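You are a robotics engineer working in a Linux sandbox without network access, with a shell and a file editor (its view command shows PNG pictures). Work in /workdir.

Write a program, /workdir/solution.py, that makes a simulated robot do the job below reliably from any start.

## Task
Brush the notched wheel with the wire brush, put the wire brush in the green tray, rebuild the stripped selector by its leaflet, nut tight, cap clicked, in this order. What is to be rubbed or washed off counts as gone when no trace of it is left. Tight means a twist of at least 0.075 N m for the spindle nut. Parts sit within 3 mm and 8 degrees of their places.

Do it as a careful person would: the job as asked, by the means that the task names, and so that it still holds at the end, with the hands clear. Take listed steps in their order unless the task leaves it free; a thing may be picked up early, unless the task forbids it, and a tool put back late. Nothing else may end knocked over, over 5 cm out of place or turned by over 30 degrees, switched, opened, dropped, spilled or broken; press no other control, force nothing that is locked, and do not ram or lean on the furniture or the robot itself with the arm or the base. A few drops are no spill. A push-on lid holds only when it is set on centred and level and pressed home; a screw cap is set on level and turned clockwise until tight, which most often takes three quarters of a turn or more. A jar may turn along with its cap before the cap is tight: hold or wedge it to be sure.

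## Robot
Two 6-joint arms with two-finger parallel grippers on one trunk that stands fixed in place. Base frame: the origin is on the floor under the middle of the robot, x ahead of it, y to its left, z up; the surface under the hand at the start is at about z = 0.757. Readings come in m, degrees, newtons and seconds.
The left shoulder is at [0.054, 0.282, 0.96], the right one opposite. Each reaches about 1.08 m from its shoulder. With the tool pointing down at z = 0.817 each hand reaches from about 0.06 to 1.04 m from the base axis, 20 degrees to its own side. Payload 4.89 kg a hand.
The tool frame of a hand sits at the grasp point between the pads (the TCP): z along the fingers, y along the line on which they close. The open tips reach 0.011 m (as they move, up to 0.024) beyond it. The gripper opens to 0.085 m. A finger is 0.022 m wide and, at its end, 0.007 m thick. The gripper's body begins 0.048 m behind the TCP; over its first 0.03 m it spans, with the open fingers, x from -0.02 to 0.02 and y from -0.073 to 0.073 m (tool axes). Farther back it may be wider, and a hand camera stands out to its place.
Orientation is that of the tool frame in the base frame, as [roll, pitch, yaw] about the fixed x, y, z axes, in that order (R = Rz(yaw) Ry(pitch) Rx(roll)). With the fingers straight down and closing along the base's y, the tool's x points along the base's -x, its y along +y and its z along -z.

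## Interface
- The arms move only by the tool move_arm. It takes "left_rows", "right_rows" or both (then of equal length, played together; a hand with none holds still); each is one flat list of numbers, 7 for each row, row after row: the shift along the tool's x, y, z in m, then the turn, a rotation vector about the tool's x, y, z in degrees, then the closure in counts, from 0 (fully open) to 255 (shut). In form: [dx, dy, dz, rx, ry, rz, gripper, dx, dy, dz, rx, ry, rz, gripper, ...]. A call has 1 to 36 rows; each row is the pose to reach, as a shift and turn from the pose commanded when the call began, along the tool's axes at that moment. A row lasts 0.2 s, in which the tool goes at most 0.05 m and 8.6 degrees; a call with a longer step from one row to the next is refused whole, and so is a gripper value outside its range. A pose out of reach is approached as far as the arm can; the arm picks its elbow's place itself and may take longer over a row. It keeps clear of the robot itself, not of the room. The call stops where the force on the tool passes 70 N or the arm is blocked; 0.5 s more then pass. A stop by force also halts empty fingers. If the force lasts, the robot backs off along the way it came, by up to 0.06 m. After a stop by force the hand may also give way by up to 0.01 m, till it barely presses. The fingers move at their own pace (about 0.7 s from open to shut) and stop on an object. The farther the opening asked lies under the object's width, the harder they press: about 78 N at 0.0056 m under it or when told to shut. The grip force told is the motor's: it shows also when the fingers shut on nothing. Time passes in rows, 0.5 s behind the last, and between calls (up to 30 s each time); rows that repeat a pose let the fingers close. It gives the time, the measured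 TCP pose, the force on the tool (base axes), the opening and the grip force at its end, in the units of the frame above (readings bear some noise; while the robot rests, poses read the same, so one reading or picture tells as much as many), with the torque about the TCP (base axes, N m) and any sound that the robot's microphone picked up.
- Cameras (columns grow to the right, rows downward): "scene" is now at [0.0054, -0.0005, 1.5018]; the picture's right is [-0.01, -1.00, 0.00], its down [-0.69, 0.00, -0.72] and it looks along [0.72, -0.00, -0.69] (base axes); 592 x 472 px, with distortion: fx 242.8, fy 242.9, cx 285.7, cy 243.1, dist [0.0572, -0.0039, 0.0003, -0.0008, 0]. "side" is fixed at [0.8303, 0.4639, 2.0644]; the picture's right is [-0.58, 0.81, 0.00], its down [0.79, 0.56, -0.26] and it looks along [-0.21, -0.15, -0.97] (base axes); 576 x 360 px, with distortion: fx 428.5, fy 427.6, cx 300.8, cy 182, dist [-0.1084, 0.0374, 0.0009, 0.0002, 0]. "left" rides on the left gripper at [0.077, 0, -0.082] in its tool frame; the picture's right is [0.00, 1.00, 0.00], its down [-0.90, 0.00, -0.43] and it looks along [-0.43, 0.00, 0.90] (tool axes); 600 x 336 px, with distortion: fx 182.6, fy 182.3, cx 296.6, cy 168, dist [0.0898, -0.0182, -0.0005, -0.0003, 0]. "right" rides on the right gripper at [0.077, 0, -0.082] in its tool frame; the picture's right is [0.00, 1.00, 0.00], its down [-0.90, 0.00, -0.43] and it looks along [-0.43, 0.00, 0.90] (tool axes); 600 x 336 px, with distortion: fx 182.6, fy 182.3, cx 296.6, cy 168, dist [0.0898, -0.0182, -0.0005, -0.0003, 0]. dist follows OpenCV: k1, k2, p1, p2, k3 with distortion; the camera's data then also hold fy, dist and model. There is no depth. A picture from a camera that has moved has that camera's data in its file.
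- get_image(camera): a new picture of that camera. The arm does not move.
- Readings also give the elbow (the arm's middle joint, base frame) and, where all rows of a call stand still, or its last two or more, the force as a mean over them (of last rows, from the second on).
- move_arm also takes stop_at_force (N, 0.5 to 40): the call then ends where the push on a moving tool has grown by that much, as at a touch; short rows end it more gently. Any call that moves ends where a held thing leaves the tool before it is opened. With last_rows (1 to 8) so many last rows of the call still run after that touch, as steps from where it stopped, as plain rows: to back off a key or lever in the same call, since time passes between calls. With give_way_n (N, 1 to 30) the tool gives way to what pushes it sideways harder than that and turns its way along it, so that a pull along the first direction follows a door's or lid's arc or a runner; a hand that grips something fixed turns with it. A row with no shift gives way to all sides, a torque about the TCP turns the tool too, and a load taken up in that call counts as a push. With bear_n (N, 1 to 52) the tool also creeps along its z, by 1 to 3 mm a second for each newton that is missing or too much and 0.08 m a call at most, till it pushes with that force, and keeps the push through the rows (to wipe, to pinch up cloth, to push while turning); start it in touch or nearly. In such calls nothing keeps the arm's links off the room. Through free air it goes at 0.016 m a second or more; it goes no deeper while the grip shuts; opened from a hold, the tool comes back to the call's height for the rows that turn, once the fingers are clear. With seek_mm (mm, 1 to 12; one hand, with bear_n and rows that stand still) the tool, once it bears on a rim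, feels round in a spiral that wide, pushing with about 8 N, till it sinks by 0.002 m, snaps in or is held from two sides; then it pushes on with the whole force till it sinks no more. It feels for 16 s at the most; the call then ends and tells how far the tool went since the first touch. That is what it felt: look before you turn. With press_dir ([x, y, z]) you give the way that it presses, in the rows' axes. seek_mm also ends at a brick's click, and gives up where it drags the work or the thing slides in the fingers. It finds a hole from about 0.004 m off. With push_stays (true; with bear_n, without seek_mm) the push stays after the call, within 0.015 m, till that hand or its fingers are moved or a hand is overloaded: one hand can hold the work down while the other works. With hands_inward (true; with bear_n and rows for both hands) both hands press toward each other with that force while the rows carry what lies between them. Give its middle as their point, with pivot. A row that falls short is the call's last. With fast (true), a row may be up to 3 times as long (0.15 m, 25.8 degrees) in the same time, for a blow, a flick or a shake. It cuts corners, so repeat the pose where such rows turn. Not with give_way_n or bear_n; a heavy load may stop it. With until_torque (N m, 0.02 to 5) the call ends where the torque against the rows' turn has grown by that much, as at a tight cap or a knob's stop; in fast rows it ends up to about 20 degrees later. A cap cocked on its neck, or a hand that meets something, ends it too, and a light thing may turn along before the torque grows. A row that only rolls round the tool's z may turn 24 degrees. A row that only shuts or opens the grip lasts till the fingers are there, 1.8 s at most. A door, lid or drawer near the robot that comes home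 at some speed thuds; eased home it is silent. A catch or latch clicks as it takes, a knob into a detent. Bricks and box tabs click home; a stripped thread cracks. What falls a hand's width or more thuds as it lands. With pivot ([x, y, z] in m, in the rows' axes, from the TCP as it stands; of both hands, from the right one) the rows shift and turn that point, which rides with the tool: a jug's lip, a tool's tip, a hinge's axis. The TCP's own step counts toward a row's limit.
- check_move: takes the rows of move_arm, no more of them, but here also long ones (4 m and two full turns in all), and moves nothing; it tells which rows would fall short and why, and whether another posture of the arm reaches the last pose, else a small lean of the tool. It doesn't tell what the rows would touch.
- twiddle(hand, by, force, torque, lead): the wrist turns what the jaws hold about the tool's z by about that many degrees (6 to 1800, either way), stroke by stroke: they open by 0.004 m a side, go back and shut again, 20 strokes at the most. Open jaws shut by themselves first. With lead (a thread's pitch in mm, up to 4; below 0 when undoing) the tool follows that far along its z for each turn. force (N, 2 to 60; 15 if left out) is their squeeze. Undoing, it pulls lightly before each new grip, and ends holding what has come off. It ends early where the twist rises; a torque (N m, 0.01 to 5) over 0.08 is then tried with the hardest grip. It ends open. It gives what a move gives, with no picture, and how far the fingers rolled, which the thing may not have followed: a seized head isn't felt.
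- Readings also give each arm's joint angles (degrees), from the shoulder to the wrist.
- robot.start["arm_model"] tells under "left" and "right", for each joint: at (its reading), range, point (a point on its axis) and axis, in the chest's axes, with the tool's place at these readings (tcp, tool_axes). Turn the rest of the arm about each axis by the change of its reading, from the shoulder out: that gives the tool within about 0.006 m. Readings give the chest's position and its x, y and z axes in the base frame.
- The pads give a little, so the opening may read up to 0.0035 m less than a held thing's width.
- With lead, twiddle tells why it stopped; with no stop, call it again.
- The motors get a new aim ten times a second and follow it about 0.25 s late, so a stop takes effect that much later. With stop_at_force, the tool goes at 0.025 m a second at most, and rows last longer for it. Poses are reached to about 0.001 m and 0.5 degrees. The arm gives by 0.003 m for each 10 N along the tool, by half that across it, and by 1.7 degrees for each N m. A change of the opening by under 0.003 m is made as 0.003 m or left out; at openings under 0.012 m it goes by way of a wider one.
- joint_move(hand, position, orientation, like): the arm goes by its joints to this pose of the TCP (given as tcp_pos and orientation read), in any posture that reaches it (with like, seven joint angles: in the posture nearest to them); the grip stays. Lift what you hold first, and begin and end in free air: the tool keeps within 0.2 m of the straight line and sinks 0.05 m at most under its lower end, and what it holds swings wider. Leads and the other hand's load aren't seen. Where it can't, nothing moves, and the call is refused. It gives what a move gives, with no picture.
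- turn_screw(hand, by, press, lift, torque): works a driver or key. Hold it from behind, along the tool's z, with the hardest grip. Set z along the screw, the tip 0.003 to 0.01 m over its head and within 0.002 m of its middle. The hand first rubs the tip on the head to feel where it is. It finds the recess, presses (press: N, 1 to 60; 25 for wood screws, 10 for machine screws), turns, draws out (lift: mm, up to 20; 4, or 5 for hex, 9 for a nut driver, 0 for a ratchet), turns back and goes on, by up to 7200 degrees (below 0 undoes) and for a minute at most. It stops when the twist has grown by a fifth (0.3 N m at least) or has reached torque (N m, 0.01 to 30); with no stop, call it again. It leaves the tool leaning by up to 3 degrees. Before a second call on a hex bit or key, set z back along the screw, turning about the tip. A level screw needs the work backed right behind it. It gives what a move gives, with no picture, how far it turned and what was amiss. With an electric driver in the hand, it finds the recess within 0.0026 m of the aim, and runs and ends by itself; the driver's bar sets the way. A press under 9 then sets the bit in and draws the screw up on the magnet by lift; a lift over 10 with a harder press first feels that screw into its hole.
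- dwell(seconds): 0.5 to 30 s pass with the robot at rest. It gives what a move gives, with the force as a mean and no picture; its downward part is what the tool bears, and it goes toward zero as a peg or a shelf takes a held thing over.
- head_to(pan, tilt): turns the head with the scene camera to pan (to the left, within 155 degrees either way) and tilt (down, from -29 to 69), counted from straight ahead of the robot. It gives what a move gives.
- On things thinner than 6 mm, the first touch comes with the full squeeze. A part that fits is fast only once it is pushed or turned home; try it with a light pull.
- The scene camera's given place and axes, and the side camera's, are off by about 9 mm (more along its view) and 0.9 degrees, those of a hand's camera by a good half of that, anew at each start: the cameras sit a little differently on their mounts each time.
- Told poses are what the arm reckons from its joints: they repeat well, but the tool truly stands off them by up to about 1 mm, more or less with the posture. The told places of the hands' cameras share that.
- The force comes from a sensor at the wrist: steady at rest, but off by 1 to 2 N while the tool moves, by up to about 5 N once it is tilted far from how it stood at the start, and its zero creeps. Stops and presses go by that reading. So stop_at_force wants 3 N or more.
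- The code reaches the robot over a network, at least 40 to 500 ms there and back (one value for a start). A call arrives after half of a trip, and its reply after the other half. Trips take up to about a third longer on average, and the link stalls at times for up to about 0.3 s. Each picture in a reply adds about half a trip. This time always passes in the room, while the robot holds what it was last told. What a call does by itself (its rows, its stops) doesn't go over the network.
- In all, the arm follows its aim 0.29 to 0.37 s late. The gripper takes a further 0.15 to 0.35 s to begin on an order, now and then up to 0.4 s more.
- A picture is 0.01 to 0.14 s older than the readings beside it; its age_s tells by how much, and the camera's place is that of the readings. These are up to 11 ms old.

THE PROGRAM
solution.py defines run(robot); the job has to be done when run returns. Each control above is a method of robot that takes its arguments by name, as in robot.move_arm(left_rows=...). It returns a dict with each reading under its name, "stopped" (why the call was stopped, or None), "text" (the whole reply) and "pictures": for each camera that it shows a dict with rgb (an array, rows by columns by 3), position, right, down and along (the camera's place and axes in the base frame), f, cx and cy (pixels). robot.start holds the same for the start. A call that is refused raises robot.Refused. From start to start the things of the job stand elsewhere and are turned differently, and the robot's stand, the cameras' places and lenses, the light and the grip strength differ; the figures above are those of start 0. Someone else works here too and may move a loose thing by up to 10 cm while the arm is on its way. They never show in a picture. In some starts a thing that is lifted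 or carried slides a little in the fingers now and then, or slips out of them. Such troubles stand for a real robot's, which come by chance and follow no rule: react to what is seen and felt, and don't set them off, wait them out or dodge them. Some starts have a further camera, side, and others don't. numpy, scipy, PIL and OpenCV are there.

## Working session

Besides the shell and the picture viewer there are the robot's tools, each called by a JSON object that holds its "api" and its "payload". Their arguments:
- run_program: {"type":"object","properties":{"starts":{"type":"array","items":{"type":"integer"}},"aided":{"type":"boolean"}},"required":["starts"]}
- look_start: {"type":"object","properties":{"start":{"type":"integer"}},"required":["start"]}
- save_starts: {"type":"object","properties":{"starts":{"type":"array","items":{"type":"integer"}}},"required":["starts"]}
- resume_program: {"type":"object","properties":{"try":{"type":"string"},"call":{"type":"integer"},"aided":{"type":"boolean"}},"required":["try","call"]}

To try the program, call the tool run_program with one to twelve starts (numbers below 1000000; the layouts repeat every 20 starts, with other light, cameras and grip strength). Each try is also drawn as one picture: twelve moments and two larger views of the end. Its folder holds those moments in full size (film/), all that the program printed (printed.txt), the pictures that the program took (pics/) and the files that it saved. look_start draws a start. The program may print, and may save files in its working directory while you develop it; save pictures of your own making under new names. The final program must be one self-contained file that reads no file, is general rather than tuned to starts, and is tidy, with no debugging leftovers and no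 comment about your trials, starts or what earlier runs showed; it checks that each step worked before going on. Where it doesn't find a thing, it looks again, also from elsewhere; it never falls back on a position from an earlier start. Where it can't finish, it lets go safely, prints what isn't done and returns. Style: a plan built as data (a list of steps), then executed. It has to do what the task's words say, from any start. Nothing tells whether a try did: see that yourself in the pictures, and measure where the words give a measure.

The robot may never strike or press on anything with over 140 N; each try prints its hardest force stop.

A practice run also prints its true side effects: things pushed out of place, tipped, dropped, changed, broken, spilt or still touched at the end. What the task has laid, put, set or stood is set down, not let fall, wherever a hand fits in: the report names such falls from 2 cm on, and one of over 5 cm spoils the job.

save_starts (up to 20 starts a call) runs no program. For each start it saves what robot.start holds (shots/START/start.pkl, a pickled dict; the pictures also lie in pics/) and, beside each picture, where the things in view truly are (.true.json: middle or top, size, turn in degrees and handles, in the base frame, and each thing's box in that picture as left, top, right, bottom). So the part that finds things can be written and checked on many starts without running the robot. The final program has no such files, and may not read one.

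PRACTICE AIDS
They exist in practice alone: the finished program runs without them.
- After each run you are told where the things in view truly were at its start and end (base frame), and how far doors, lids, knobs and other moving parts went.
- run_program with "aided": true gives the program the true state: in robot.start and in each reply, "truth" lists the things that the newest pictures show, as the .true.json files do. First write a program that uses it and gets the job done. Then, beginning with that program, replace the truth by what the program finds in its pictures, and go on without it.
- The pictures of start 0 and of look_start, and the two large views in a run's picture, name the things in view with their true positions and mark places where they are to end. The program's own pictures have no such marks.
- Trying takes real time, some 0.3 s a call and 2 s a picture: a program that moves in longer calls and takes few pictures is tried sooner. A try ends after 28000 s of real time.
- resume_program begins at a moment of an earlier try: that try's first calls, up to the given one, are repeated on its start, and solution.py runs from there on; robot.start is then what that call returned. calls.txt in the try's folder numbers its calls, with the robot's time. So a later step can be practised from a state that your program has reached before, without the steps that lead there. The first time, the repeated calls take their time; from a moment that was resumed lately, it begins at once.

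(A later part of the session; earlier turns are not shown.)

```bash
cd /workdir && cat src/00_base.py src/10_view.py src/20_model.py
```

```text
"""Brush the notched wheel, put the brush in the tray and rebuild the gear selector.

Lengths are in mm and angles in degrees; poses are 4 x 4 matrices in the base frame.
The hand cameras are calibrated on the bench's grain, parts are found by fitting edge
models to several pictures, and PLAN (at the end of the file) lists the steps of the job.
"""
import itertools
from collections import namedtuple
from functools import cache, cached_property

import cv2
import numpy as np
from scipy import ndimage
from scipy.spatial.transform import Rotation

# ---------------------------------------------------------------- geometry

X, Y, Z = np.eye(3)


def shift(x=0.0, y=0.0, z=0.0):
    pose = np.eye(4)
    pose[:3, 3] = x, y, z
    return pose


def turn(axis, degrees=1.0):
    pose = np.eye(4)
    pose[:3, :3] = cv2.Rodrigues(np.radians(np.asarray(axis, float) * degrees))[0]
    return pose


def inv(pose):
    out = np.eye(4)
    out[:3, :3] = pose[:3, :3].T
    out[:3, 3] = -pose[:3, :3].T @ pose[:3, 3]
    return out


def apply(pose, points):
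    return np.asarray(points, float) @ pose[:3, :3].T + pose[:3, 3]


def rotvec(pose):
    return Rotation.from_matrix(pose[:3, :3]).as_rotvec(degrees=True)


def nudge(step):
    """The pose of a small step: three shifts, then three turns."""
    return shift(*step[:3]) @ turn(step[3:6])


def raised(pose, height):
    return shift(0, 0, height) @ pose


def scaled(pose, scale):
    return shift(*pose[:3, 3] * (scale - 1)) @ pose


def unit(v):
    return v / np.maximum(np.linalg.norm(v, axis=-1, keepdims=True), 1e-12)


def length(v):
    return np.linalg.norm(v, axis=-1)


def wrap(degrees, period=360.0):
    return (degrees + period / 2) % period - period / 2


def heading(v):
    return np.degrees(np.arctan2(v[1], v[0]))


def angle(a, b):
    return np.degrees(np.arccos(np.clip(unit(a) @ unit(b), -1, 1)))


def robust_solve(residuals, x, scales, steps):
    """Gauss-Newton with Cauchy weights; residuals(x) gives (data rows, prior terms)."""
    x = np.array(x, float)
    for scale in scales:
        data, prior = residuals(x)
        weight = (1 + (data ** 2).sum(1, keepdims=True) / scale ** 2) ** -0.5
        base = np.r_[(data * weight).ravel(), prior]
        columns = []
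        for step in np.diag(steps):
            data, prior = residuals(x + step)
            columns.append(np.r_[(data * weight).ravel(), prior] - base)
        x -= np.linalg.lstsq(np.array(columns).T, base, rcond=None)[0] * steps
    return x


# ---------------------------------------------------------------- pictures

FULL_GAP = 85.0
MOUNT = shift(77, -1.3, -82.2) @ turn(Y, -25.5) @ turn(Z, 90)


def tip_reach(gap):
    """How far the finger tips stand beyond the TCP at this opening."""
    return np.sqrt(57.15 ** 2 - (gap / 2 - 5.5) ** 2) - 32.6


def corners(xs, ys, zs):
    return np.array(list(itertools.product(xs, ys, zs)), float)


class View:
    """One picture with its camera, and the hand on which that camera rides."""

    def __init__(self, picture, hand=None):
        self.rgb = np.asarray(picture["rgb"]).astype(np.float32)
        self.told = np.eye(4)
        axes = np.array([picture["right"], picture["down"], picture["along"]]).T
        self.told[:3, :3] = Rotation.from_matrix(axes).as_matrix()
        self.told[:3, 3] = np.asarray(picture["position"]) * 1000
        self.focal = np.array([picture["f"], picture.get("fy", picture["f"])])
        self.centre = np.array([picture["cx"], picture["cy"]]) - 0.25
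        self.dist = np.asarray(picture.get("dist", np.zeros(5)), float)
        self.hand = hand
        self.tool, self.gap = (hand.pose, hand.gap) if hand else (None, None)
        self.correct(hand.fix if hand else np.eye(4))

    def correct(self, fix):
        """Allow for the calibrated error of the camera's mount."""
        self.pose = self.told @ fix
        self.eye = self.pose[:3, 3]
        self.free = self._free_of_fingers()

    def _free_of_fingers(self):
        free = np.ones(self.rgb.shape[:2], np.uint8)
        if self.tool is not None:
            half, tip = self.gap / 2, tip_reach(self.gap)
            boxes = [corners((-12, 12), (half - 0.6, half + 8.5), (tip - 39, tip + 0.8)),
                     corners((-9, 9), (half + 6, half + 17), (tip - 60, tip - 4)),
                     corners((-20, 20), (half + 2, half + 34), (-70, tip - 37)),
                     corners((-20, 20), (half - 8, half + 34), (-70, tip - 52)),
                     corners((-30, 30), (0, 45), (-75, -56))]
            for box, side in itertools.product(boxes, (1, -1)):
                outline = self.project(apply(self.tool, box * [1, side, 1]))
                cv2.fillConvexPoly(free, cv2.convexHull(np.round(outline).astype(np.int32)), 0)
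        return free

    def _distort(self, x, y):
        k1, k2, p1, p2 = self.dist[:4]
        r2 = x * x + y * y
        gain = 1 + k1 * r2 + k2 * r2 * r2
        return (x * gain + 2 * p1 * x * y + p2 * (r2 + 2 * x * x),
                y * gain + p1 * (r2 + 2 * y * y) + 2 * p2 * x * y)

    def project(self, points):
        q = (points - self.eye) @ self.pose[:3, :3]
        depth = np.maximum(q[..., 2], 1.0)
        x, y = np.clip(q[..., 0] / depth, -1.8, 1.8), np.clip(q[..., 1] / depth, -1.2, 1.2)
        return np.stack(self._distort(x, y), -1) * self.focal + self.centre

    def local_rays(self, pixels):
        wanted = (np.asarray(pixels, float) - self.centre) / self.focal
        flat = wanted.copy()
        for _ in range(10):
            flat += wanted - np.stack(self._distort(flat[..., 0], flat[..., 1]), -1)
        return np.concatenate([flat, np.ones_like(flat[..., :1])], -1)

    def on_level(self, pixels, z):
        rays = self.local_rays(pixels) @ self.pose[:3, :3].T
        return self.eye + rays * (z - self.eye[2]) / np.minimum(rays[..., 2:], -1e-3)

    def sees(self, pixels):
        return sample(self.free, pixels, cv2.INTER_NEAREST) > 0

    @cached_property
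    def tint(self):
        """Lightness, warmth and greenness of each pixel, against the picture's usual grey."""
        logs = np.log(self.rgb + 8)
        tint = np.stack([logs.mean(2), logs[..., 0] - logs[..., 2], logs[..., 1] - logs[..., ::2].mean(2)], -1)
        grey = (self.free > 0) & (np.abs(tint[..., 1] - 0.05) < 0.22) & (tint[..., 0] > 3.8)
        return tint - np.median(tint[grey], axis=0) if grey.any() else tint

    @cached_property
    def edge_field(self):
        """Complex numbers: how distinct the edge at each pixel is, at twice the angle of its normal."""
        logs = blur(np.log(self.rgb + 25), 0.6)
        dx, dy = (cv2.Scharr(logs, -1, *order, scale=1 / 32) for order in ((1, 0), (0, 1)))
        field = ((dx + 1j * dy) ** 2).mean(2)
        return (field / (cv2.dilate(np.abs(field), np.ones((3, 3))) + 0.025 ** 2) * self.free).astype(np.complex64)

    @cached_property
    def soft_edges(self):
        return blur(self.edge_field, 0.7).astype(np.complex64)

    def shows(self, point, radius):
        """The share of a ball round this point that is in plain view."""
        return self.sees(self.project(point + radius * 0.6 * corners(*[(-1, 0, 1)] * 3))).mean()

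    def colours(self, points):
        """The colours at these points, and which of them are in plain view."""
        pixels = self.project(points)
        return sample(self.rgb, pixels), self.sees(pixels)


def sample(image, pixels, mode=cv2.INTER_LINEAR):
    pixels = np.asarray(pixels, np.float32)
    flat = pixels.reshape(-1, 2)
    padded = np.resize(flat, (len(flat) // 256 + 1, 256, 2))
    border = cv2.BORDER_CONSTANT if mode == cv2.INTER_NEAREST else cv2.BORDER_REPLICATE
    values = cv2.remap(image, padded, None, mode, borderMode=border)
    return values.reshape(-1, *image.shape[2:])[:len(flat)].reshape(pixels.shape[:-1] + image.shape[2:])


def level_grid(frame, xs, ys, z=0.0, step=1.0):
    gx, gy = np.meshgrid(np.arange(*xs, step), np.arange(*ys, step))
    return apply(frame, np.stack([gx, gy, np.full(gx.shape, float(z))], -1))


def blur(image, sigma):
    if np.iscomplexobj(image):
        return blur(image.real, sigma) + 1j * blur(image.imag, sigma)
    return cv2.GaussianBlur(image, (0, 0), sigma)


def match_grain(views, centre, z, reach):
    """Find patches of the bench's grain again in the other views."""
    half, size = 14, 210
    grid = level_grid(shift(*centre[:2]), (-size, size), (-size, size), z)
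    grains, usable = [], []
    for view in views:
        rgb, seen = view.colours(grid)
        grey = np.log(rgb.mean(2) + 15)
        grains.append(blur(grey, 1.2) - blur(grey, 4))
        seen &= length(grid[..., :2] - view.eye[:2]) < 1.6 * (view.eye[2] - z)
        usable.append(cv2.erode(seen.astype(np.uint8), np.ones((2 * half + 15,) * 2)))
    matches = []
    for row, col in itertools.product(range(40, 2 * size - 40, 16), repeat=2):
        seen = sorted((i for i in range(len(views)) if usable[i][row, col]),
                      key=lambda i: length(views[i].eye - grid[row, col]))
        for first, other in zip(seen[:1] * len(seen), seen[1:]):
            wide = half + reach
            fit = cv2.matchTemplate(grains[other][row - wide:row + wide + 1, col - wide:col + wide + 1],
                                    grains[first][row - half:row + half + 1, col - half:col + half + 1],
                                    cv2.TM_CCOEFF_NORMED)
            _, best, _, (u, v) = cv2.minMaxLoc(fit)
            if best < 0.7 or min(u, v) < 1 or max(u, v) >= 2 * reach:
                continue
            q = fit[v - 1:v + 2, u - 1:u + 2].astype(float)
            slope = np.array([q[1, 2] - q[1, 0], q[2, 1] - q[0, 1]]) / 2
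            mixed = (q[0, 2] + q[2, 0] - q[0, 0] - q[2, 2]) / 4
            sharp, axes = np.linalg.eigh([[2 * q[1, 1] - q[1, 0] - q[1, 2], mixed],
                                          [mixed, 2 * q[1, 1] - q[0, 1] - q[2, 1]]])
            offset = axes @ np.clip(axes.T @ slope / np.maximum(sharp, 0.02), -1, 1) + [u - reach, v - reach]
            rays = [views[i].local_rays(views[i].project(grid[row, col] + [*d, 0]))
                    for i, d in ((first, (0, 0)), (other, offset))]
            trust = (axes * np.sqrt(np.maximum(sharp - 0.02, 0) / (1.05 - best))).T
            matches.append((first, other, *rays, trust))
    return [np.array(column) for column in zip(*matches)]


def calibrate(views, centre):
    """The error of a hand camera's mount and the bench's height, from views of its grain."""
    told = np.array([view.told for view in views])
    x = np.r_[np.zeros(6), centre[2]]

    def residuals(x):
        poses = told @ nudge(x)

        def hits(index, local):
            rays, eyes = np.einsum("nij,nj->ni", poses[index, :3, :3], local), poses[index, :3, 3]
            slopes = rays[:, :2] / rays[:, 2:]
            return eyes[:, :2] + slopes * (x[6] - eyes[:, 2:]), slopes

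        (a, slope_a), (b, slope_b) = hits(first, first_rays), hits(other, other_rays)
        miss = np.einsum("nij,nj->ni", trust, a - b)
        if boards_count:
            raised = miss + 8.7 * np.einsum("nij,nj->ni", trust, slope_a - slope_b)
            miss = np.where((length(miss) < length(raised))[:, None], miss, raised)
        return miss, x[:6] * [0.02, 0.02, 0.02, 0.2, 0.2, 0.2]

    for reach, boards_count in ((24, False), (10, False), (10, True)):
        found = match_grain(views, centre, x[6], reach)
        if not found or len(found[0]) < 40:
            return None
        first, other, first_rays, other_rays, trust = found
        scales = [0.5, 0.3, 0.3, 0.3] if boards_count else [5, 3, 2, 1, 1, 0.5, 0.5, 0.3, 0.3]
        x = robust_solve(residuals, x, scales, np.full(7, 0.01))
        for view in views:
            view.correct(nudge(x))
    if np.median(length(residuals(x)[0])) > 0.7:
        return None
    return nudge(x), x[6]


# ---------------------------------------------------------------- edge models

def disc(radius, x=0.0, y=0.0, sides=32):
    a = np.arange(sides) * 2 * np.pi / sides
    return np.c_[x + radius * np.cos(a), y + radius * np.sin(a)]


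def slab(x0, x1, y0, y1, radius=0.0):
    if not radius:
        return np.array([(x1, y1), (x0, y1), (x0, y0), (x1, y0)], float)
    inner = slab(x0 + radius, x1 - radius, y0 + radius, y1 - radius)
    arcs = np.radians(np.arange(4)[:, None] * 90 + np.linspace(0, 90, 6))
    return (inner[:, None] + radius * np.stack([np.cos(arcs), np.sin(arcs)], -1)).reshape(-1, 2)


def link(a, b, radius):
    start = heading(np.subtract(b, a)) - 90
    arc = np.radians(start + np.linspace(0, 180, 13))
    rim = radius * np.c_[np.cos(arc), np.sin(arc)]
    return np.r_[b + rim, a - rim]


def keyed(radius, flat):
    """A round section with two flats that face along x."""
    first = np.arccos(flat / radius)
    arc = np.linspace(first, np.pi - first, 9)
    rim = radius * np.c_[np.cos(arc), np.sin(arc)]
    return np.r_[rim, -rim]


class Prism:
    """An outline drawn out from z0 to z1, with bores and rounded rims."""

    def __init__(self, outline, z0, z1, fillet=0.0, bores=(), pose=np.eye(4), edges=True):
        self.outline, self.z0, self.z1, self.fillet = np.asarray(outline, float), z0, z1, fillet
        self.bores, self.pose, self.edges = bores, pose, edges

    def edge_samples(self, spacing):
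        """Rows of: point, tangent, the two faces' normals, rim radius, whether it is a crease."""
        rows = []
        for loop in [self.outline] + [bore[::-1] for bore in self.bores]:
            loop = np.c_[loop, np.zeros(len(loop))]
            sides = np.roll(loop, -1, 0) - loop
            normals = np.cross(unit(sides), Z)
            run = np.r_[0, np.cumsum(length(sides))]
            count = int(run[-1] / spacing + 0.37) + 1
            at = (np.arange(count) + 0.43) * run[-1] / count
            index = np.searchsorted(run, at) - 1
            points = loop[index] + unit(sides)[index] * (at - run[index])[:, None]
            for z, face in ((self.z0, -Z), (self.z1, Z)):
                core = points + z * Z - self.fillet * (normals[index] + face)
                rows += [(*p, *t, *n, *face, self.fillet, 1) for p, t, n in zip(core, unit(sides)[index], normals[index])]
            low, high = self.z0 + self.fillet, self.z1 - self.fillet
            count = int((high - low) / spacing + 0.37) + 1
            for point, before, after in zip(loop, np.roll(normals, 1, 0), normals):
                if np.cross(before, after)[2] > 1e-6:
                    rows += [(*point[:2], z, *Z, *before, *after, 0, before @ after < 0.75)
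                             for z in low + (np.arange(count) + 0.5) * (high - low) / count]
        rows = np.array(rows, float)
        rows[:, :12] = (rows[:, :12].reshape(-1, 3) @ self.pose[:3, :3].T).reshape(-1, 12)
        rows[:, :3] += self.pose[:3, 3]
        return rows

    def vertices(self):
        return apply(self.pose, [(*p, z) for p in self.outline for z in (self.z0, self.z1)])

    def contains(self, points, cell):
        local = apply(inv(self.pose), points)
        low = self.outline.min(0) - 2 * cell
        section = np.zeros((np.ptp(self.outline, axis=0) * 4 / cell).astype(int)[::-1] + 16, np.uint8)
        for loop, value in [(self.outline, 1)] + [(bore, 0) for bore in self.bores]:
            cv2.fillPoly(section, [np.round((loop - low) * 4 / cell).astype(np.int32)], value)
        depth = cv2.distanceTransform(section, cv2.DIST_L2, 3) * cell / 4
        inward = sample(depth, (local[..., :2] - low) * 4 / cell, cv2.INTER_NEAREST)
        upward = np.minimum(local[..., 2] - self.z0, self.z1 - local[..., 2])
        corner = np.hypot(np.maximum(self.fillet - inward, 0), np.maximum(self.fillet - upward, 0))
        return (inward > 0) & (upward > 0) & (corner <= self.fillet)


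class Model:
    """A union of prisms: it knows which of its edges a camera sees."""

    def __init__(self, prisms, spacing=1.0, cell=0.3):
        self.prisms, self.spacing, self.cell = prisms, spacing, cell
        self.samples = np.vstack([p.edge_samples(spacing) for p in prisms if p.edges])
        self.vertices = np.vstack([p.vertices() for p in prisms])
        self.low, self.high = self.vertices.min(0), self.vertices.max(0)
        self.middle = (self.low + self.high) / 2
        self.radius = length(self.vertices - self.middle).max()

    @cached_property
    def solid(self):
        axes = [np.arange(a - self.cell / 2, b + 1.5 * self.cell, self.cell) for a, b in zip(self.low, self.high)]
        solid = np.zeros([len(a) for a in axes], bool)
        for prism in self.prisms:
            box = prism.vertices()
            part = tuple(slice(*np.searchsorted(a, (lo, hi))) for a, lo, hi in zip(axes, box.min(0), box.max(0)))
            cells = np.stack(np.meshgrid(*[a[s] for a, s in zip(axes, part)], indexing="ij"), -1)
            solid[part] |= prism.contains(cells, self.cell)
        return solid

    @cached_property
    def skin(self):
        return self.low + (np.argwhere(self.solid & ~ndimage.binary_erosion(self.solid)) - 0.5) * self.cell

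    @cached_property
    def mass_centre(self):
        return self.low + (np.argwhere(self.solid).mean(0) - 0.5) * self.cell

    @cached_property
    def feelers(self):
        """A few points of the edges, spread over the whole model."""
        points = self.samples[:, :3] + self.samples[:, 12:13] * (self.samples[:, 6:9] + self.samples[:, 9:12])
        chosen, distance = [], length(points - self.middle)
        for _ in range(48):
            chosen.append(points[distance.argmax()])
            distance = np.minimum(distance, length(points - chosen[-1]))
        return np.array(chosen)

    @cached_property
    def aspects(self):
        """Directions all round, with some edge points and tangents that are seen from each."""
        k = np.arange(200) + 0.5
        height = 1 - k / 100
        directions = np.c_[np.sqrt(1 - height ** 2)[:, None] * np.c_[np.cos(2.4 * k), np.sin(2.4 * k)], height]
        points, tangents = [], []
        for direction in directions:
            seen, along, _, outline, _ = self.edge_points(self.middle + direction * max(220, 4 * self.radius))
            run = np.cumsum(np.where(outline, 1, 0.4))
            some = np.searchsorted(run, (np.arange(44) + 0.5) / 44 * run[-1])
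            points.append(seen[some])
            tangents.append(along[some])
        return directions, np.float32(points), np.float32(tangents)

    def contains(self, points):
        index = np.clip((points - self.low) / self.cell + 1, 0, np.array(self.solid.shape) - 1).astype(int)
        return self.solid[index[..., 0], index[..., 1], index[..., 2]]

    def hides(self, points, eye):
        """Whether the model stands between these points and the eye."""
        rays = unit(eye - points) + 1e-9
        bounds = (np.array([self.low, self.high])[:, None] - points) / rays
        near, far = np.maximum(bounds.min(0).max(1), 0), bounds.max(0).min(1)
        hidden = far > near
        steps = near[hidden, None] + (far - near)[hidden, None] * np.linspace(0, 1, 28) ** 1.5
        hidden[hidden] = self.contains(points[hidden, None] + rays[hidden, None] * steps[..., None]).any(1)
        return hidden

    def edge_points(self, eye, index=None):
        """Edge points, tangents and outward normals, and which are outlines rather than creases."""
        rows = self.samples if index is None else self.samples[index]
        core, tangent, first, second = rows[:, :3], rows[:, 3:6], rows[:, 6:9], rows[:, 9:12]
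        rays = unit(eye - core)
        facing = np.c_[(first * rays).sum(1), (second * rays).sum(1)]
        outline = (facing.max(1) > 0) & (facing.min(1) <= 0)
        chosen = np.flatnonzero(outline | (rows[:, 13] > 0) & (facing.min(1) > 0.2) | (index is not None))
        across, between = unit(np.cross(tangent[chosen], rays[chosen])), unit((first + second)[chosen])
        across *= np.where((across * between).sum(1, keepdims=True) < 0, -1, 1)
        out = np.where(outline[chosen, None], across, between)
        points = core[chosen] + rows[chosen, 12:13] * out
        keep = ~self.hides(points + 1.5 * self.cell * out, eye) if index is None else slice(None)
        return points[keep], tangent[chosen][keep], across[keep], outline[chosen][keep], chosen[keep]


class Body:
    """A model at a pose and scale; score tells how well it matched the pictures."""

    def __init__(self, model, pose, scale=1.0, score=0.0):
        self.model, self.pose, self.scale, self.score = model, pose, scale, score

    def at(self, pose):
        return Body(self.model, pose, self.scale, self.score)

    @property
    def likeness(self):
        """The score against the least that a real thing earns; small models match by chance more easily."""
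        return self.score / (0.13 + 0.8 / np.sqrt(self.model.radius))

    @property
    def hulls(self):
        return [self.world(prism.vertices()) for prism in self.model.prisms]

    def world(self, points):
        return apply(self.pose, np.asarray(points, float) * self.scale)

    def local(self, points):
        return apply(inv(self.pose), points) / self.scale

    def frame(self, x=0.0, y=0.0, z=0.0):
        return self.pose @ shift(x * self.scale, y * self.scale, z * self.scale)

    @property
    def middle(self):
        return self.world(self.model.middle)

    @property
    def foot(self):
        return self.world(self.model.vertices)[:, 2].min()

    def edges(self, view, blockers=()):
        """Visible edge points, their pixels, normals in the picture, and which are outlines."""
        points, tangents, across, outline, index = self.model.edge_points(self.local(view.eye))
        world = self.world(points)
        pixels = view.project(world)
        along = view.project(self.world(points + tangents)) - pixels
        normals = unit(along)[:, ::-1] * [1, -1]
        normals *= np.where(((view.project(self.world(points + across)) - pixels) * normals).sum(1) < 0, -1, 1)[:, None]
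        per_mm = view.focal[0] / length(world - view.eye)
        keep = view.sees(pixels) & (length(along) > 0.3 * per_mm)
        for other in blockers:
            keep[keep] = ~other.model.hides(other.local(world[keep] + unit(view.eye - world[keep])), other.local(view.eye))
        return world[keep], pixels[keep], normals[keep], outline[keep], index[keep]


def find_edges(view, pixels, normals, reach):
    """The offset along each normal to the picture's edge, and how distinct that edge is."""
    steps = np.arange(-reach - 1.5, reach + 1.6, 0.5)
    line = pixels[:, None] + normals[:, None] * steps[:, None]
    side = normals[:, None, ::-1] * [1, -1]
    profile = sum(sample(view.rgb, line + side * k, cv2.INTER_CUBIC) for k in (-1, 0, 1)) / 3
    slope = length(profile[:, 2:] - profile[:, :-2]) / np.sqrt(3)
    before, here, after = slope[:, :-2], slope[:, 1:-1], slope[:, 2:]
    merit = np.where((here >= before) & (here >= after), np.sqrt(here) * np.exp(-0.5 * (steps[2:-2] / reach) ** 2), 0)
    rows, best = np.arange(len(pixels)), merit.argmax(1)
    a, b, c = before[rows, best], here[rows, best], after[rows, best]
    offsets = steps[2:-2][best] + 0.25 * (a - c) / np.minimum(a - 2 * b + c, -1e-6)
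    found = merit[rows, best] > 0
    return np.where(found, offsets, 0), found * b ** 2 / (b ** 2 + 25)


def edge_rows(body, view, reach, blockers=()):
    """For each edge point: how it moves in the picture with a shift, turn and growth of the body."""
    world, pixels, normals, outline, index = body.edges(view, blockers)
    if not len(world):
        return np.zeros((0, 7)), np.zeros(0), np.zeros(0), index
    offsets, trust = find_edges(view, pixels, normals, reach)
    pull = np.stack([((view.project(world + 0.1 * axis) - pixels) * normals).sum(1) * 10 for axis in (X, Y, Z)], 1)
    arm = world - body.middle
    rows = np.c_[pull, np.radians(np.cross(arm, pull)), (pull * arm).sum(1) / 100]
    return rows, offsets, trust * np.where(outline, 1, 0.25), index


FREE = np.diag([5.0, 5, 5, 15, 15, 15, 0])
LEVEL = np.diag([5.0, 5, 0, 0, 0, 15, 0])


def refine(body, views, freedom=FREE, reaches=(4, 3, 3, 2, 2, 1.5, 1.5), blockers=()):
    """Fit a body to the pictures' edges; each row of freedom is a way in which it may move."""
    for reach in reaches:
        rows, offsets, trust, _ = (np.concatenate(c) for c in zip(*(edge_rows(body, v, reach, blockers) for v in views)))
        rows = rows @ freedom.T
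        step = np.zeros(len(freedom))
        for spread in (reach / 1.5, reach / 3, reach / 4):
            weight = trust / (1 + ((offsets - rows @ step) / spread) ** 2)
            step = np.linalg.solve((rows.T * weight) @ rows + 4 * np.eye(len(step)), (rows.T * weight) @ offsets)
        step = step @ freedom
        middle = body.middle + step[:3]
        body = Body(body.model, turn(step[3:6]) @ body.pose, body.scale * (1 + step[6] / 100))
        body.pose = shift(*middle - body.middle) @ body.pose
    return body
```

```bash
cd /workdir && cat src/25_parts.py src/27_kinds.py src/30_find.py src/32_clutter.py
```

```text
# ---------------------------------------------------------------- the parts, at their nominal size
# Each is drawn as it sits in the selector: x to the right, y to the back, z up.

FRONT, SIDE, LYING = turn(X, 90), turn(Z, 90) @ turn(X, 90), turn(Y, 90)
POST, PIN, ROLLER = (-43.7, 26.5), (0, -48.2), (3.2, -26)
SOCKETS = (62, 31.3, 70.5), (62, 9.4, 70.5)
BOARD_SPAN = (-300, 320), (-144.5, 55.5)
SPINDLE_STAND = (210, 10)


def toothed_rim():
    teeth = [(180 + 8.9 * k, 38.5 if k % 2 else 35.5) for k in range(-5, 6)]
    round_part = [(a, 38.5) for a in np.linspace(-135.5, 135.5, 46)[1:-1]]
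    return np.array([turn(Z, a)[:2, 0] * radius for a, radius in teeth + round_part])


BOARD = Model([
    Prism(slab(*BOARD_SPAN[0], *BOARD_SPAN[1]), -9, 0, 0.5),
    Prism(slab(196, 224, -4, 24), 0, 18.4, bores=[disc(7, *SPINDLE_STAND)], edges=False),
    Prism(slab(103, 110, -34, 38), 0, 8, edges=False), Prism(slab(150.5, 157.5, -34, 38), 0, 8, edges=False),
    Prism(disc(6.5, -240, 11), 0, 9.5, edges=False), Prism(disc(3, -240, 11), 0, 18, edges=False),
    Prism(disc(4.3, -110, -100), 0, 8, edges=False)], 6.0, 1.0)
HOUSING = Model([
    Prism(slab(-61.3, 61.3, -41, 44.2, 1.5), 0, 20.2, 1),
    Prism([(-27, -21), (28, -21), (33.2, -12), (36, 0), (34.4, 13), (28.2, 25), (15, 35.4), (0, 38.1), (-46, 34.3),
           (-55, 30), (-58, 21)], 55.5, 62.5, 1, [disc(6.6)]),
    Prism(disc(3.5, *POST), 58, 90, 1),
    Prism(slab(1.6, 39, 55.2, 78, 2), 45.5, 62, 1.5, [disc(3.1, *socket[1:]) for socket in SOCKETS], SIDE),
    Prism([(59.3, 38), (57.5, 46), (55, 48), (31, 62), (-31, 62), (-55, 48), (-57.5, 46), (-59.3, 38), (-55, 32.4),
           (-31, 22), (31, 22), (55, 32.4)], 16, 22.7, 1, [slab(-35.5, 35.5, 24, 53.3, 3)], FRONT),
    Prism(slab(-14.2, 14.2, -31, -21), 10, 23.8, 0.3),
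    Prism(np.r_[disc(35)[:17], [(-35, -15), (35, -15)]], 22, 56, edges=False),
    Prism(slab(-58, 58, -15, -10), 10, 48, edges=False)], 2.0, 0.6)
TRAY = Model([Prism(slab(-150, 150, -40, 40, 6), 0, 14, 0.5, [slab(-146, 146, -36, 36, 3)]),
              Prism(slab(-148, 148, -38, 38), 0, 4, edges=False)], 5.0, 1.0)


def turns(axis, degrees):
    return [turn(axis, d) for d in degrees]


def combined(*choices):
    return [np.linalg.multi_dot([np.eye(4), *poses]) for poses in itertools.product(*choices)]


def is_brass(tint):
    return tint[..., 1] > 0.55


def is_steel(tint):
    return tint[..., 1] < 0.22


def is_black(tint):
    return (tint[..., 1] < 0.15) & (tint[..., 0] < 0.1)


def is_wood(tint):
    return (tint[..., 0] > 0.05) & (tint[..., 1] > 0.17) & (np.abs(tint[..., 2]) < 0.12)


def is_blue(tint):
    return tint[..., 1] < -0.3


def is_green(tint):
    return tint[..., 2] > 0.22


UPRIGHT = [np.eye(4)]
TILTS = UPRIGHT + [turn(turn(Z, a)[:3, 0], tilt) for tilt in (8, 16, 24) for a in range(0, 360, 30 if tilt > 8 else 60)]
ROLLS = turns(Y, (0, 90, 180, 270))
ALONG_LEVER = [turn(Z, -7)]


def spins(step, span=360):
    return turns(Z, range(0, span, step))


def either_way_up(height):
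    return [np.eye(4), shift(0, 0, height) @ turn(X, 180)]


class Grip:
    """A way to hold a part: the fingers close over width on a point, with their tips depth beyond it.

    yaw and lean turn the tool as in pointing(); ahead shifts the pads toward the hand's camera.
    """

    def __init__(self, point, yaw, width, lean=0.0, depth=3.5, ahead=0.0, cost=0.0):
        self.point, self.yaw, self.width, self.lean = point, yaw, width, lean
        self.depth, self.ahead, self.cost = depth, ahead, cost

    def tool(self, body):
        reach = self.depth * body.scale - tip_reach(self.width * body.scale)
        return body.frame(*self.point) @ pointing((0, 0, 0), self.yaw, self.lean) @ shift(self.ahead, 0, reach)


def all_round(point, yaw, width, cost=0.0):
    """The grips from every side that close on one point."""
    return [Grip(point, yaw + half_turn, width, lean, 3.0, ahead, cost + abs(ahead) / 2)
            for half_turn in (0, 180) for lean in range(0, 360, 15) for ahead in (0, -7, 7)]


class Part(Model):
    """A loose part.

    colour: a test that its pixels pass; head: the middle of its most compact feature;
    lies: the orientations in which it is looked for; twins: the motions that leave it unchanged;
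    rests: the ways in which it may be set down; carries: grips with which to move it there.
    """

    def __init__(self, name, prisms, colour, head, lies, carries, twins=UPRIGHT, rests=UPRIGHT, **sampling):
        super().__init__(prisms, **sampling)
        self.name, self.colour, self.head, self.lies = name, colour, np.array(head), np.array(lies)
        self.carries, self.twins, self.rests = carries, twins, rests


KEY_HOLE = keyed(6.4, 4.3)
ON_END_OR_SIDE = UPRIGHT + combined(spins(15, 180), [FRONT])

BRUSH = Part(
    "wire brush",
    [Prism([(-123, 0.5), (-90, 4), (-60, 11), (-30, 18), (0, 19), (30, 18), (123, 18), (123, 30), (30, 28), (0, 27.5),
            (-30, 27), (-60, 24.5), (-90, 19), (-123, 12)], -8, 8, 2, pose=FRONT), Prism(slab(28, 114, -8, 8), 0, 22)],
    is_steel, (0, 0, 23), UPRIGHT,
    [Grip((x, 0, 22), yaw, 18, lean, 9, cost=abs(x) / 4)
     for x in range(-40, 101, 20) for yaw in (0, 180) for lean in range(-45, 46, 15)],
    spacing=3.0, cell=0.6)
WHEEL = Part(
    "notched wheel",
    [Prism(toothed_rim(), 0, 10, 0.3, [KEY_HOLE]), Prism(disc(11), 5, 18, 0.7, [KEY_HOLE]),
     Prism(slab(9.3, 23.6, -29.7, -22), 5, 17, 0.5)],
    is_steel, (0, 0, 15), combined(TILTS, spins(12)),
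    [Grip((0, 0, 15), yaw, 22) for yaw in (-20, -55, -90, 160, 125, 90)],
    spacing=1.5, cell=0.4)
ARM = Part(
    "shift arm",
    [Prism(slab(-11, 11, -11, 11, 3.5), 0, 12, 0.9, [KEY_HOLE]), Prism(link((0, -14), PIN, 6), 0.1, 9, 0.6),
     Prism(disc(3, *PIN), 5, 19, 0.8)],
    is_steel, (0, 0, 8), combined(spins(5), turns(X, range(-30, 31, 10)), ROLLS),
    all_round((0, -35, 4.5), 90, 12) + all_round((0, 0, 6), 90, 22) + all_round((0, -21.6, 5), 0, 65.2, 10),
    rests=ROLLS)
SPINDLE = Part(
    "spindle",
    [Prism(disc(6), 15, 40, 0.4), Prism(keyed(5.9, 4.1), 0, 57.4, 0.5), Prism(disc(3.9), 50, 65.5, 1)],
    is_steel, (0, 0, 58), spins(15, 180) + combined(spins(5), [LYING], spins(90, 180)),
    all_round((0, 0, 33), 0, 12) + all_round((0, 0, 33), 90, 12),
    twins=spins(180))
LEVER = Part(
    "detent lever",
    [Prism(disc(7), 0, 9, 0.8, [disc(3.6)]), Prism(link((1.2, -9), ROLLER, 4.2), 0.6, 5, 0.6),
     Prism(disc(4.5, *ROLLER), -9, 2, 0.5)],
    is_steel, (0, 0, 5), combined(spins(8), turns(X, range(-36, 37, 9)), ROLLS, ALONG_LEVER),
    all_round((0, 0, 4.5), 97, 14) + all_round((1.45, -11.75, 3), 7, 37.5, 10) + all_round((*ROLLER, -1), 97, 9, 15),
    rests=combined(ROLLS, ALONG_LEVER))
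ADJUSTER = Part(
    "cable adjuster",
    [Prism(disc(6.35, sides=6), 0, 14, 0.3, pose=LYING @ turn(Z, 90)), Prism(disc(2.85), -14, 2, 1.5, pose=LYING)],
    is_brass, (6, 0, 0), spins(10) + combined(spins(20, 60), [LYING]),
    all_round((7, 0, 0), 0, 12.7),
    twins=turns(X, range(0, 360, 60)))
SHOE = Part(
    "brass shoe", [Prism(slab(-9, 9, -6, 6, 1.5), 0, 10, 0.4, [disc(3.1)])],
    is_brass, (0, 0, 5), combined(spins(10, 180), [np.eye(4), FRONT, LYING]),
    all_round((0, 0, 5), 0, 12) + all_round((0, 0, 5), 90, 18) + all_round((4, 0, 5), 0, 12),
    twins=combined(spins(180), either_way_up(10)))
NUT = Part(
    "spindle nut", [Prism(disc(7.45, sides=6), 0, 9, 0.8, [disc(4.2)])],
    is_steel, (0, 0, 5), spins(12, 60) + ON_END_OR_SIDE[1:],
    all_round((0, 0, 4.5), 0, 12.9) + all_round((0, 0, 4.5), 90, 14.9, 10),
    twins=combined(spins(60), either_way_up(9)))
CAP = Part(
    "pivot cap", [Prism(disc(6.95), 0, 10, 1.4)],
    is_black, (0, 0, 5), ON_END_OR_SIDE, all_round((0, 0, 5), 0, 13.9), twins=spins(15))
SPRING = Part(
    "lever spring", [Prism(disc(6.4), 0, 13, 0.6, [disc(4.9)])],
    is_black, (0, 0, 7), ON_END_OR_SIDE, all_round((0, 0, 6.5), 0, 12.8), twins=combined(spins(15), either_way_up(13)))
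KIT = WHEEL, ARM, SPINDLE, LEVER, ADJUSTER, ADJUSTER, SHOE, NUT, CAP, SPRING

# ---------------------------------------------------------------- finding things

def colour_map(views, grid, test):
    """For each point of the grid, whether any view shows a colour that passes the test."""
    found = np.zeros(grid.shape[:-1], np.float32)
    for view in views:
        pixels = view.project(grid)
        found[view.sees(pixels) & test(sample(view.tint, pixels))] = 1
    return found


def match_rectangles(views, centre, reach, yaws, rectangles):
    """The level pose at which rectangles (colour test, x range, y range, weight) fit best."""
    best, step, span = (0, None), 4.0, (-reach, reach)
    maps = [colour_map(views, level_grid(shift(*centre), span, span, 0, step), test) for test, *_ in rectangles]
    for yaw in yaws:
        grid = level_grid(turn(Z, yaw), span, span, 0, step)
        fit = 0
        for colour, (_, xs, ys, weight) in zip(maps, rectangles):
            size = int(np.ptp(xs) / step), int(np.ptp(ys) / step)
            colour = sample(colour, (grid[..., :2] + reach) / step, cv2.INTER_NEAREST)
            inside = 1.5 * cv2.blur(colour, size) - 0.5 * cv2.blur(colour, (size[0] + 8, size[1] + 8))
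            fit += weight * ndimage.shift(inside, (-np.mean(ys) / step, -np.mean(xs) / step), order=1)
        cell = np.unravel_index(fit.argmax(), fit.shape)
        if fit[cell] > best[0]:
            best = fit[cell], shift(*centre + grid[cell]) @ turn(Z, yaw)
    return best


def find_board(views, height):
    """The rough pose of the housing, from the wooden board and the blue base on it."""
    fit, pose = match_rectangles(views, (700, 50, height), 700, range(-135, -44, 3),
                                 [(is_wood, *np.multiply(BOARD_SPAN, 0.96), 1.0), (is_blue, (-60, 60), (-40, 50), 0.5)])
    return pose if fit > 0.6 else None


def depth_points(view, others):
    """A point in space for every second pixel (NaN where unsure), by sweeping through depths."""
    def grey(v):
        return blur(np.log(v.rgb.mean(2) + 20), 1.0)

    def mean(image):
        return cv2.blur(image, (5, 5))

    pixels = np.stack(np.meshgrid(*[np.arange(0, n, 2) for n in view.free.shape[::-1]]), -1)
    rays = unit(view.local_rays(pixels) @ view.pose[:3, :3].T)
    here = sample(grey(view), pixels) - 4
    spread = mean(here ** 2) - mean(here) ** 2
    greys = [grey(other) - 4 for other in others]
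    nearness = np.linspace(1 / 800, 1 / 130, 90)
    fits = np.zeros((len(nearness), len(others)) + here.shape, np.float32)
    coarse = cv2.resize(rays, None, fx=0.25, fy=0.25, interpolation=cv2.INTER_AREA)
    for (i, near), (j, other) in itertools.product(enumerate(nearness), enumerate(others)):
        there = cv2.resize(other.project(view.eye + coarse / near).astype(np.float32), here.shape[::-1])
        warped = sample(greys[j], there)
        both = mean(here * warped) - mean(here) * mean(warped)
        fits[i, j] = other.sees(there) * 2 * both / (spread + mean(warped ** 2) - mean(warped) ** 2 + 1e-4)
    fits = np.sort(fits, 1)[:, -2:].mean(1)
    best = fits.argmax(0)
    rival = np.where(np.abs(np.arange(len(fits))[:, None, None] - best) > 4, fits, 0).max(0)
    sure = (fits.max(0) > 0.7) & (1 - fits.max(0) < 0.7 * (1 - rival)) & view.sees(pixels)
    return np.where(sure[..., None], view.eye + rays / nearness[best][..., None], np.nan)


def clutter_points(views, bench):
    """Points on whatever stands about, on which several views agree."""
    if len(views) < 3:
        return np.zeros((0, 3))
    clouds = []
    for view in views:
        others = sorted((v for v in views if length(v.eye - view.eye) > 40), key=lambda v: length(v.eye - view.eye))
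        clouds.append(depth_points(view, others[:4]).astype(np.float32))
    points = np.vstack([cloud[cloud[..., 2] > bench + 6 + (length(cloud - view.eye) / 140) ** 2]
                        for view, cloud in zip(views, clouds)])
    agree, deny = 0, 0
    for view, cloud in zip(views, clouds):
        pixels, distance = view.project(points), length(points - view.eye)
        beyond = np.where(view.sees(pixels), length(sample(cloud, pixels / 2, cv2.INTER_NEAREST) - view.eye) / distance, 0)
        agree += np.abs(beyond - 1) < 0.025
        deny += beyond > 1.12
    return points[(agree >= 3) & (deny < agree - 1)]
```

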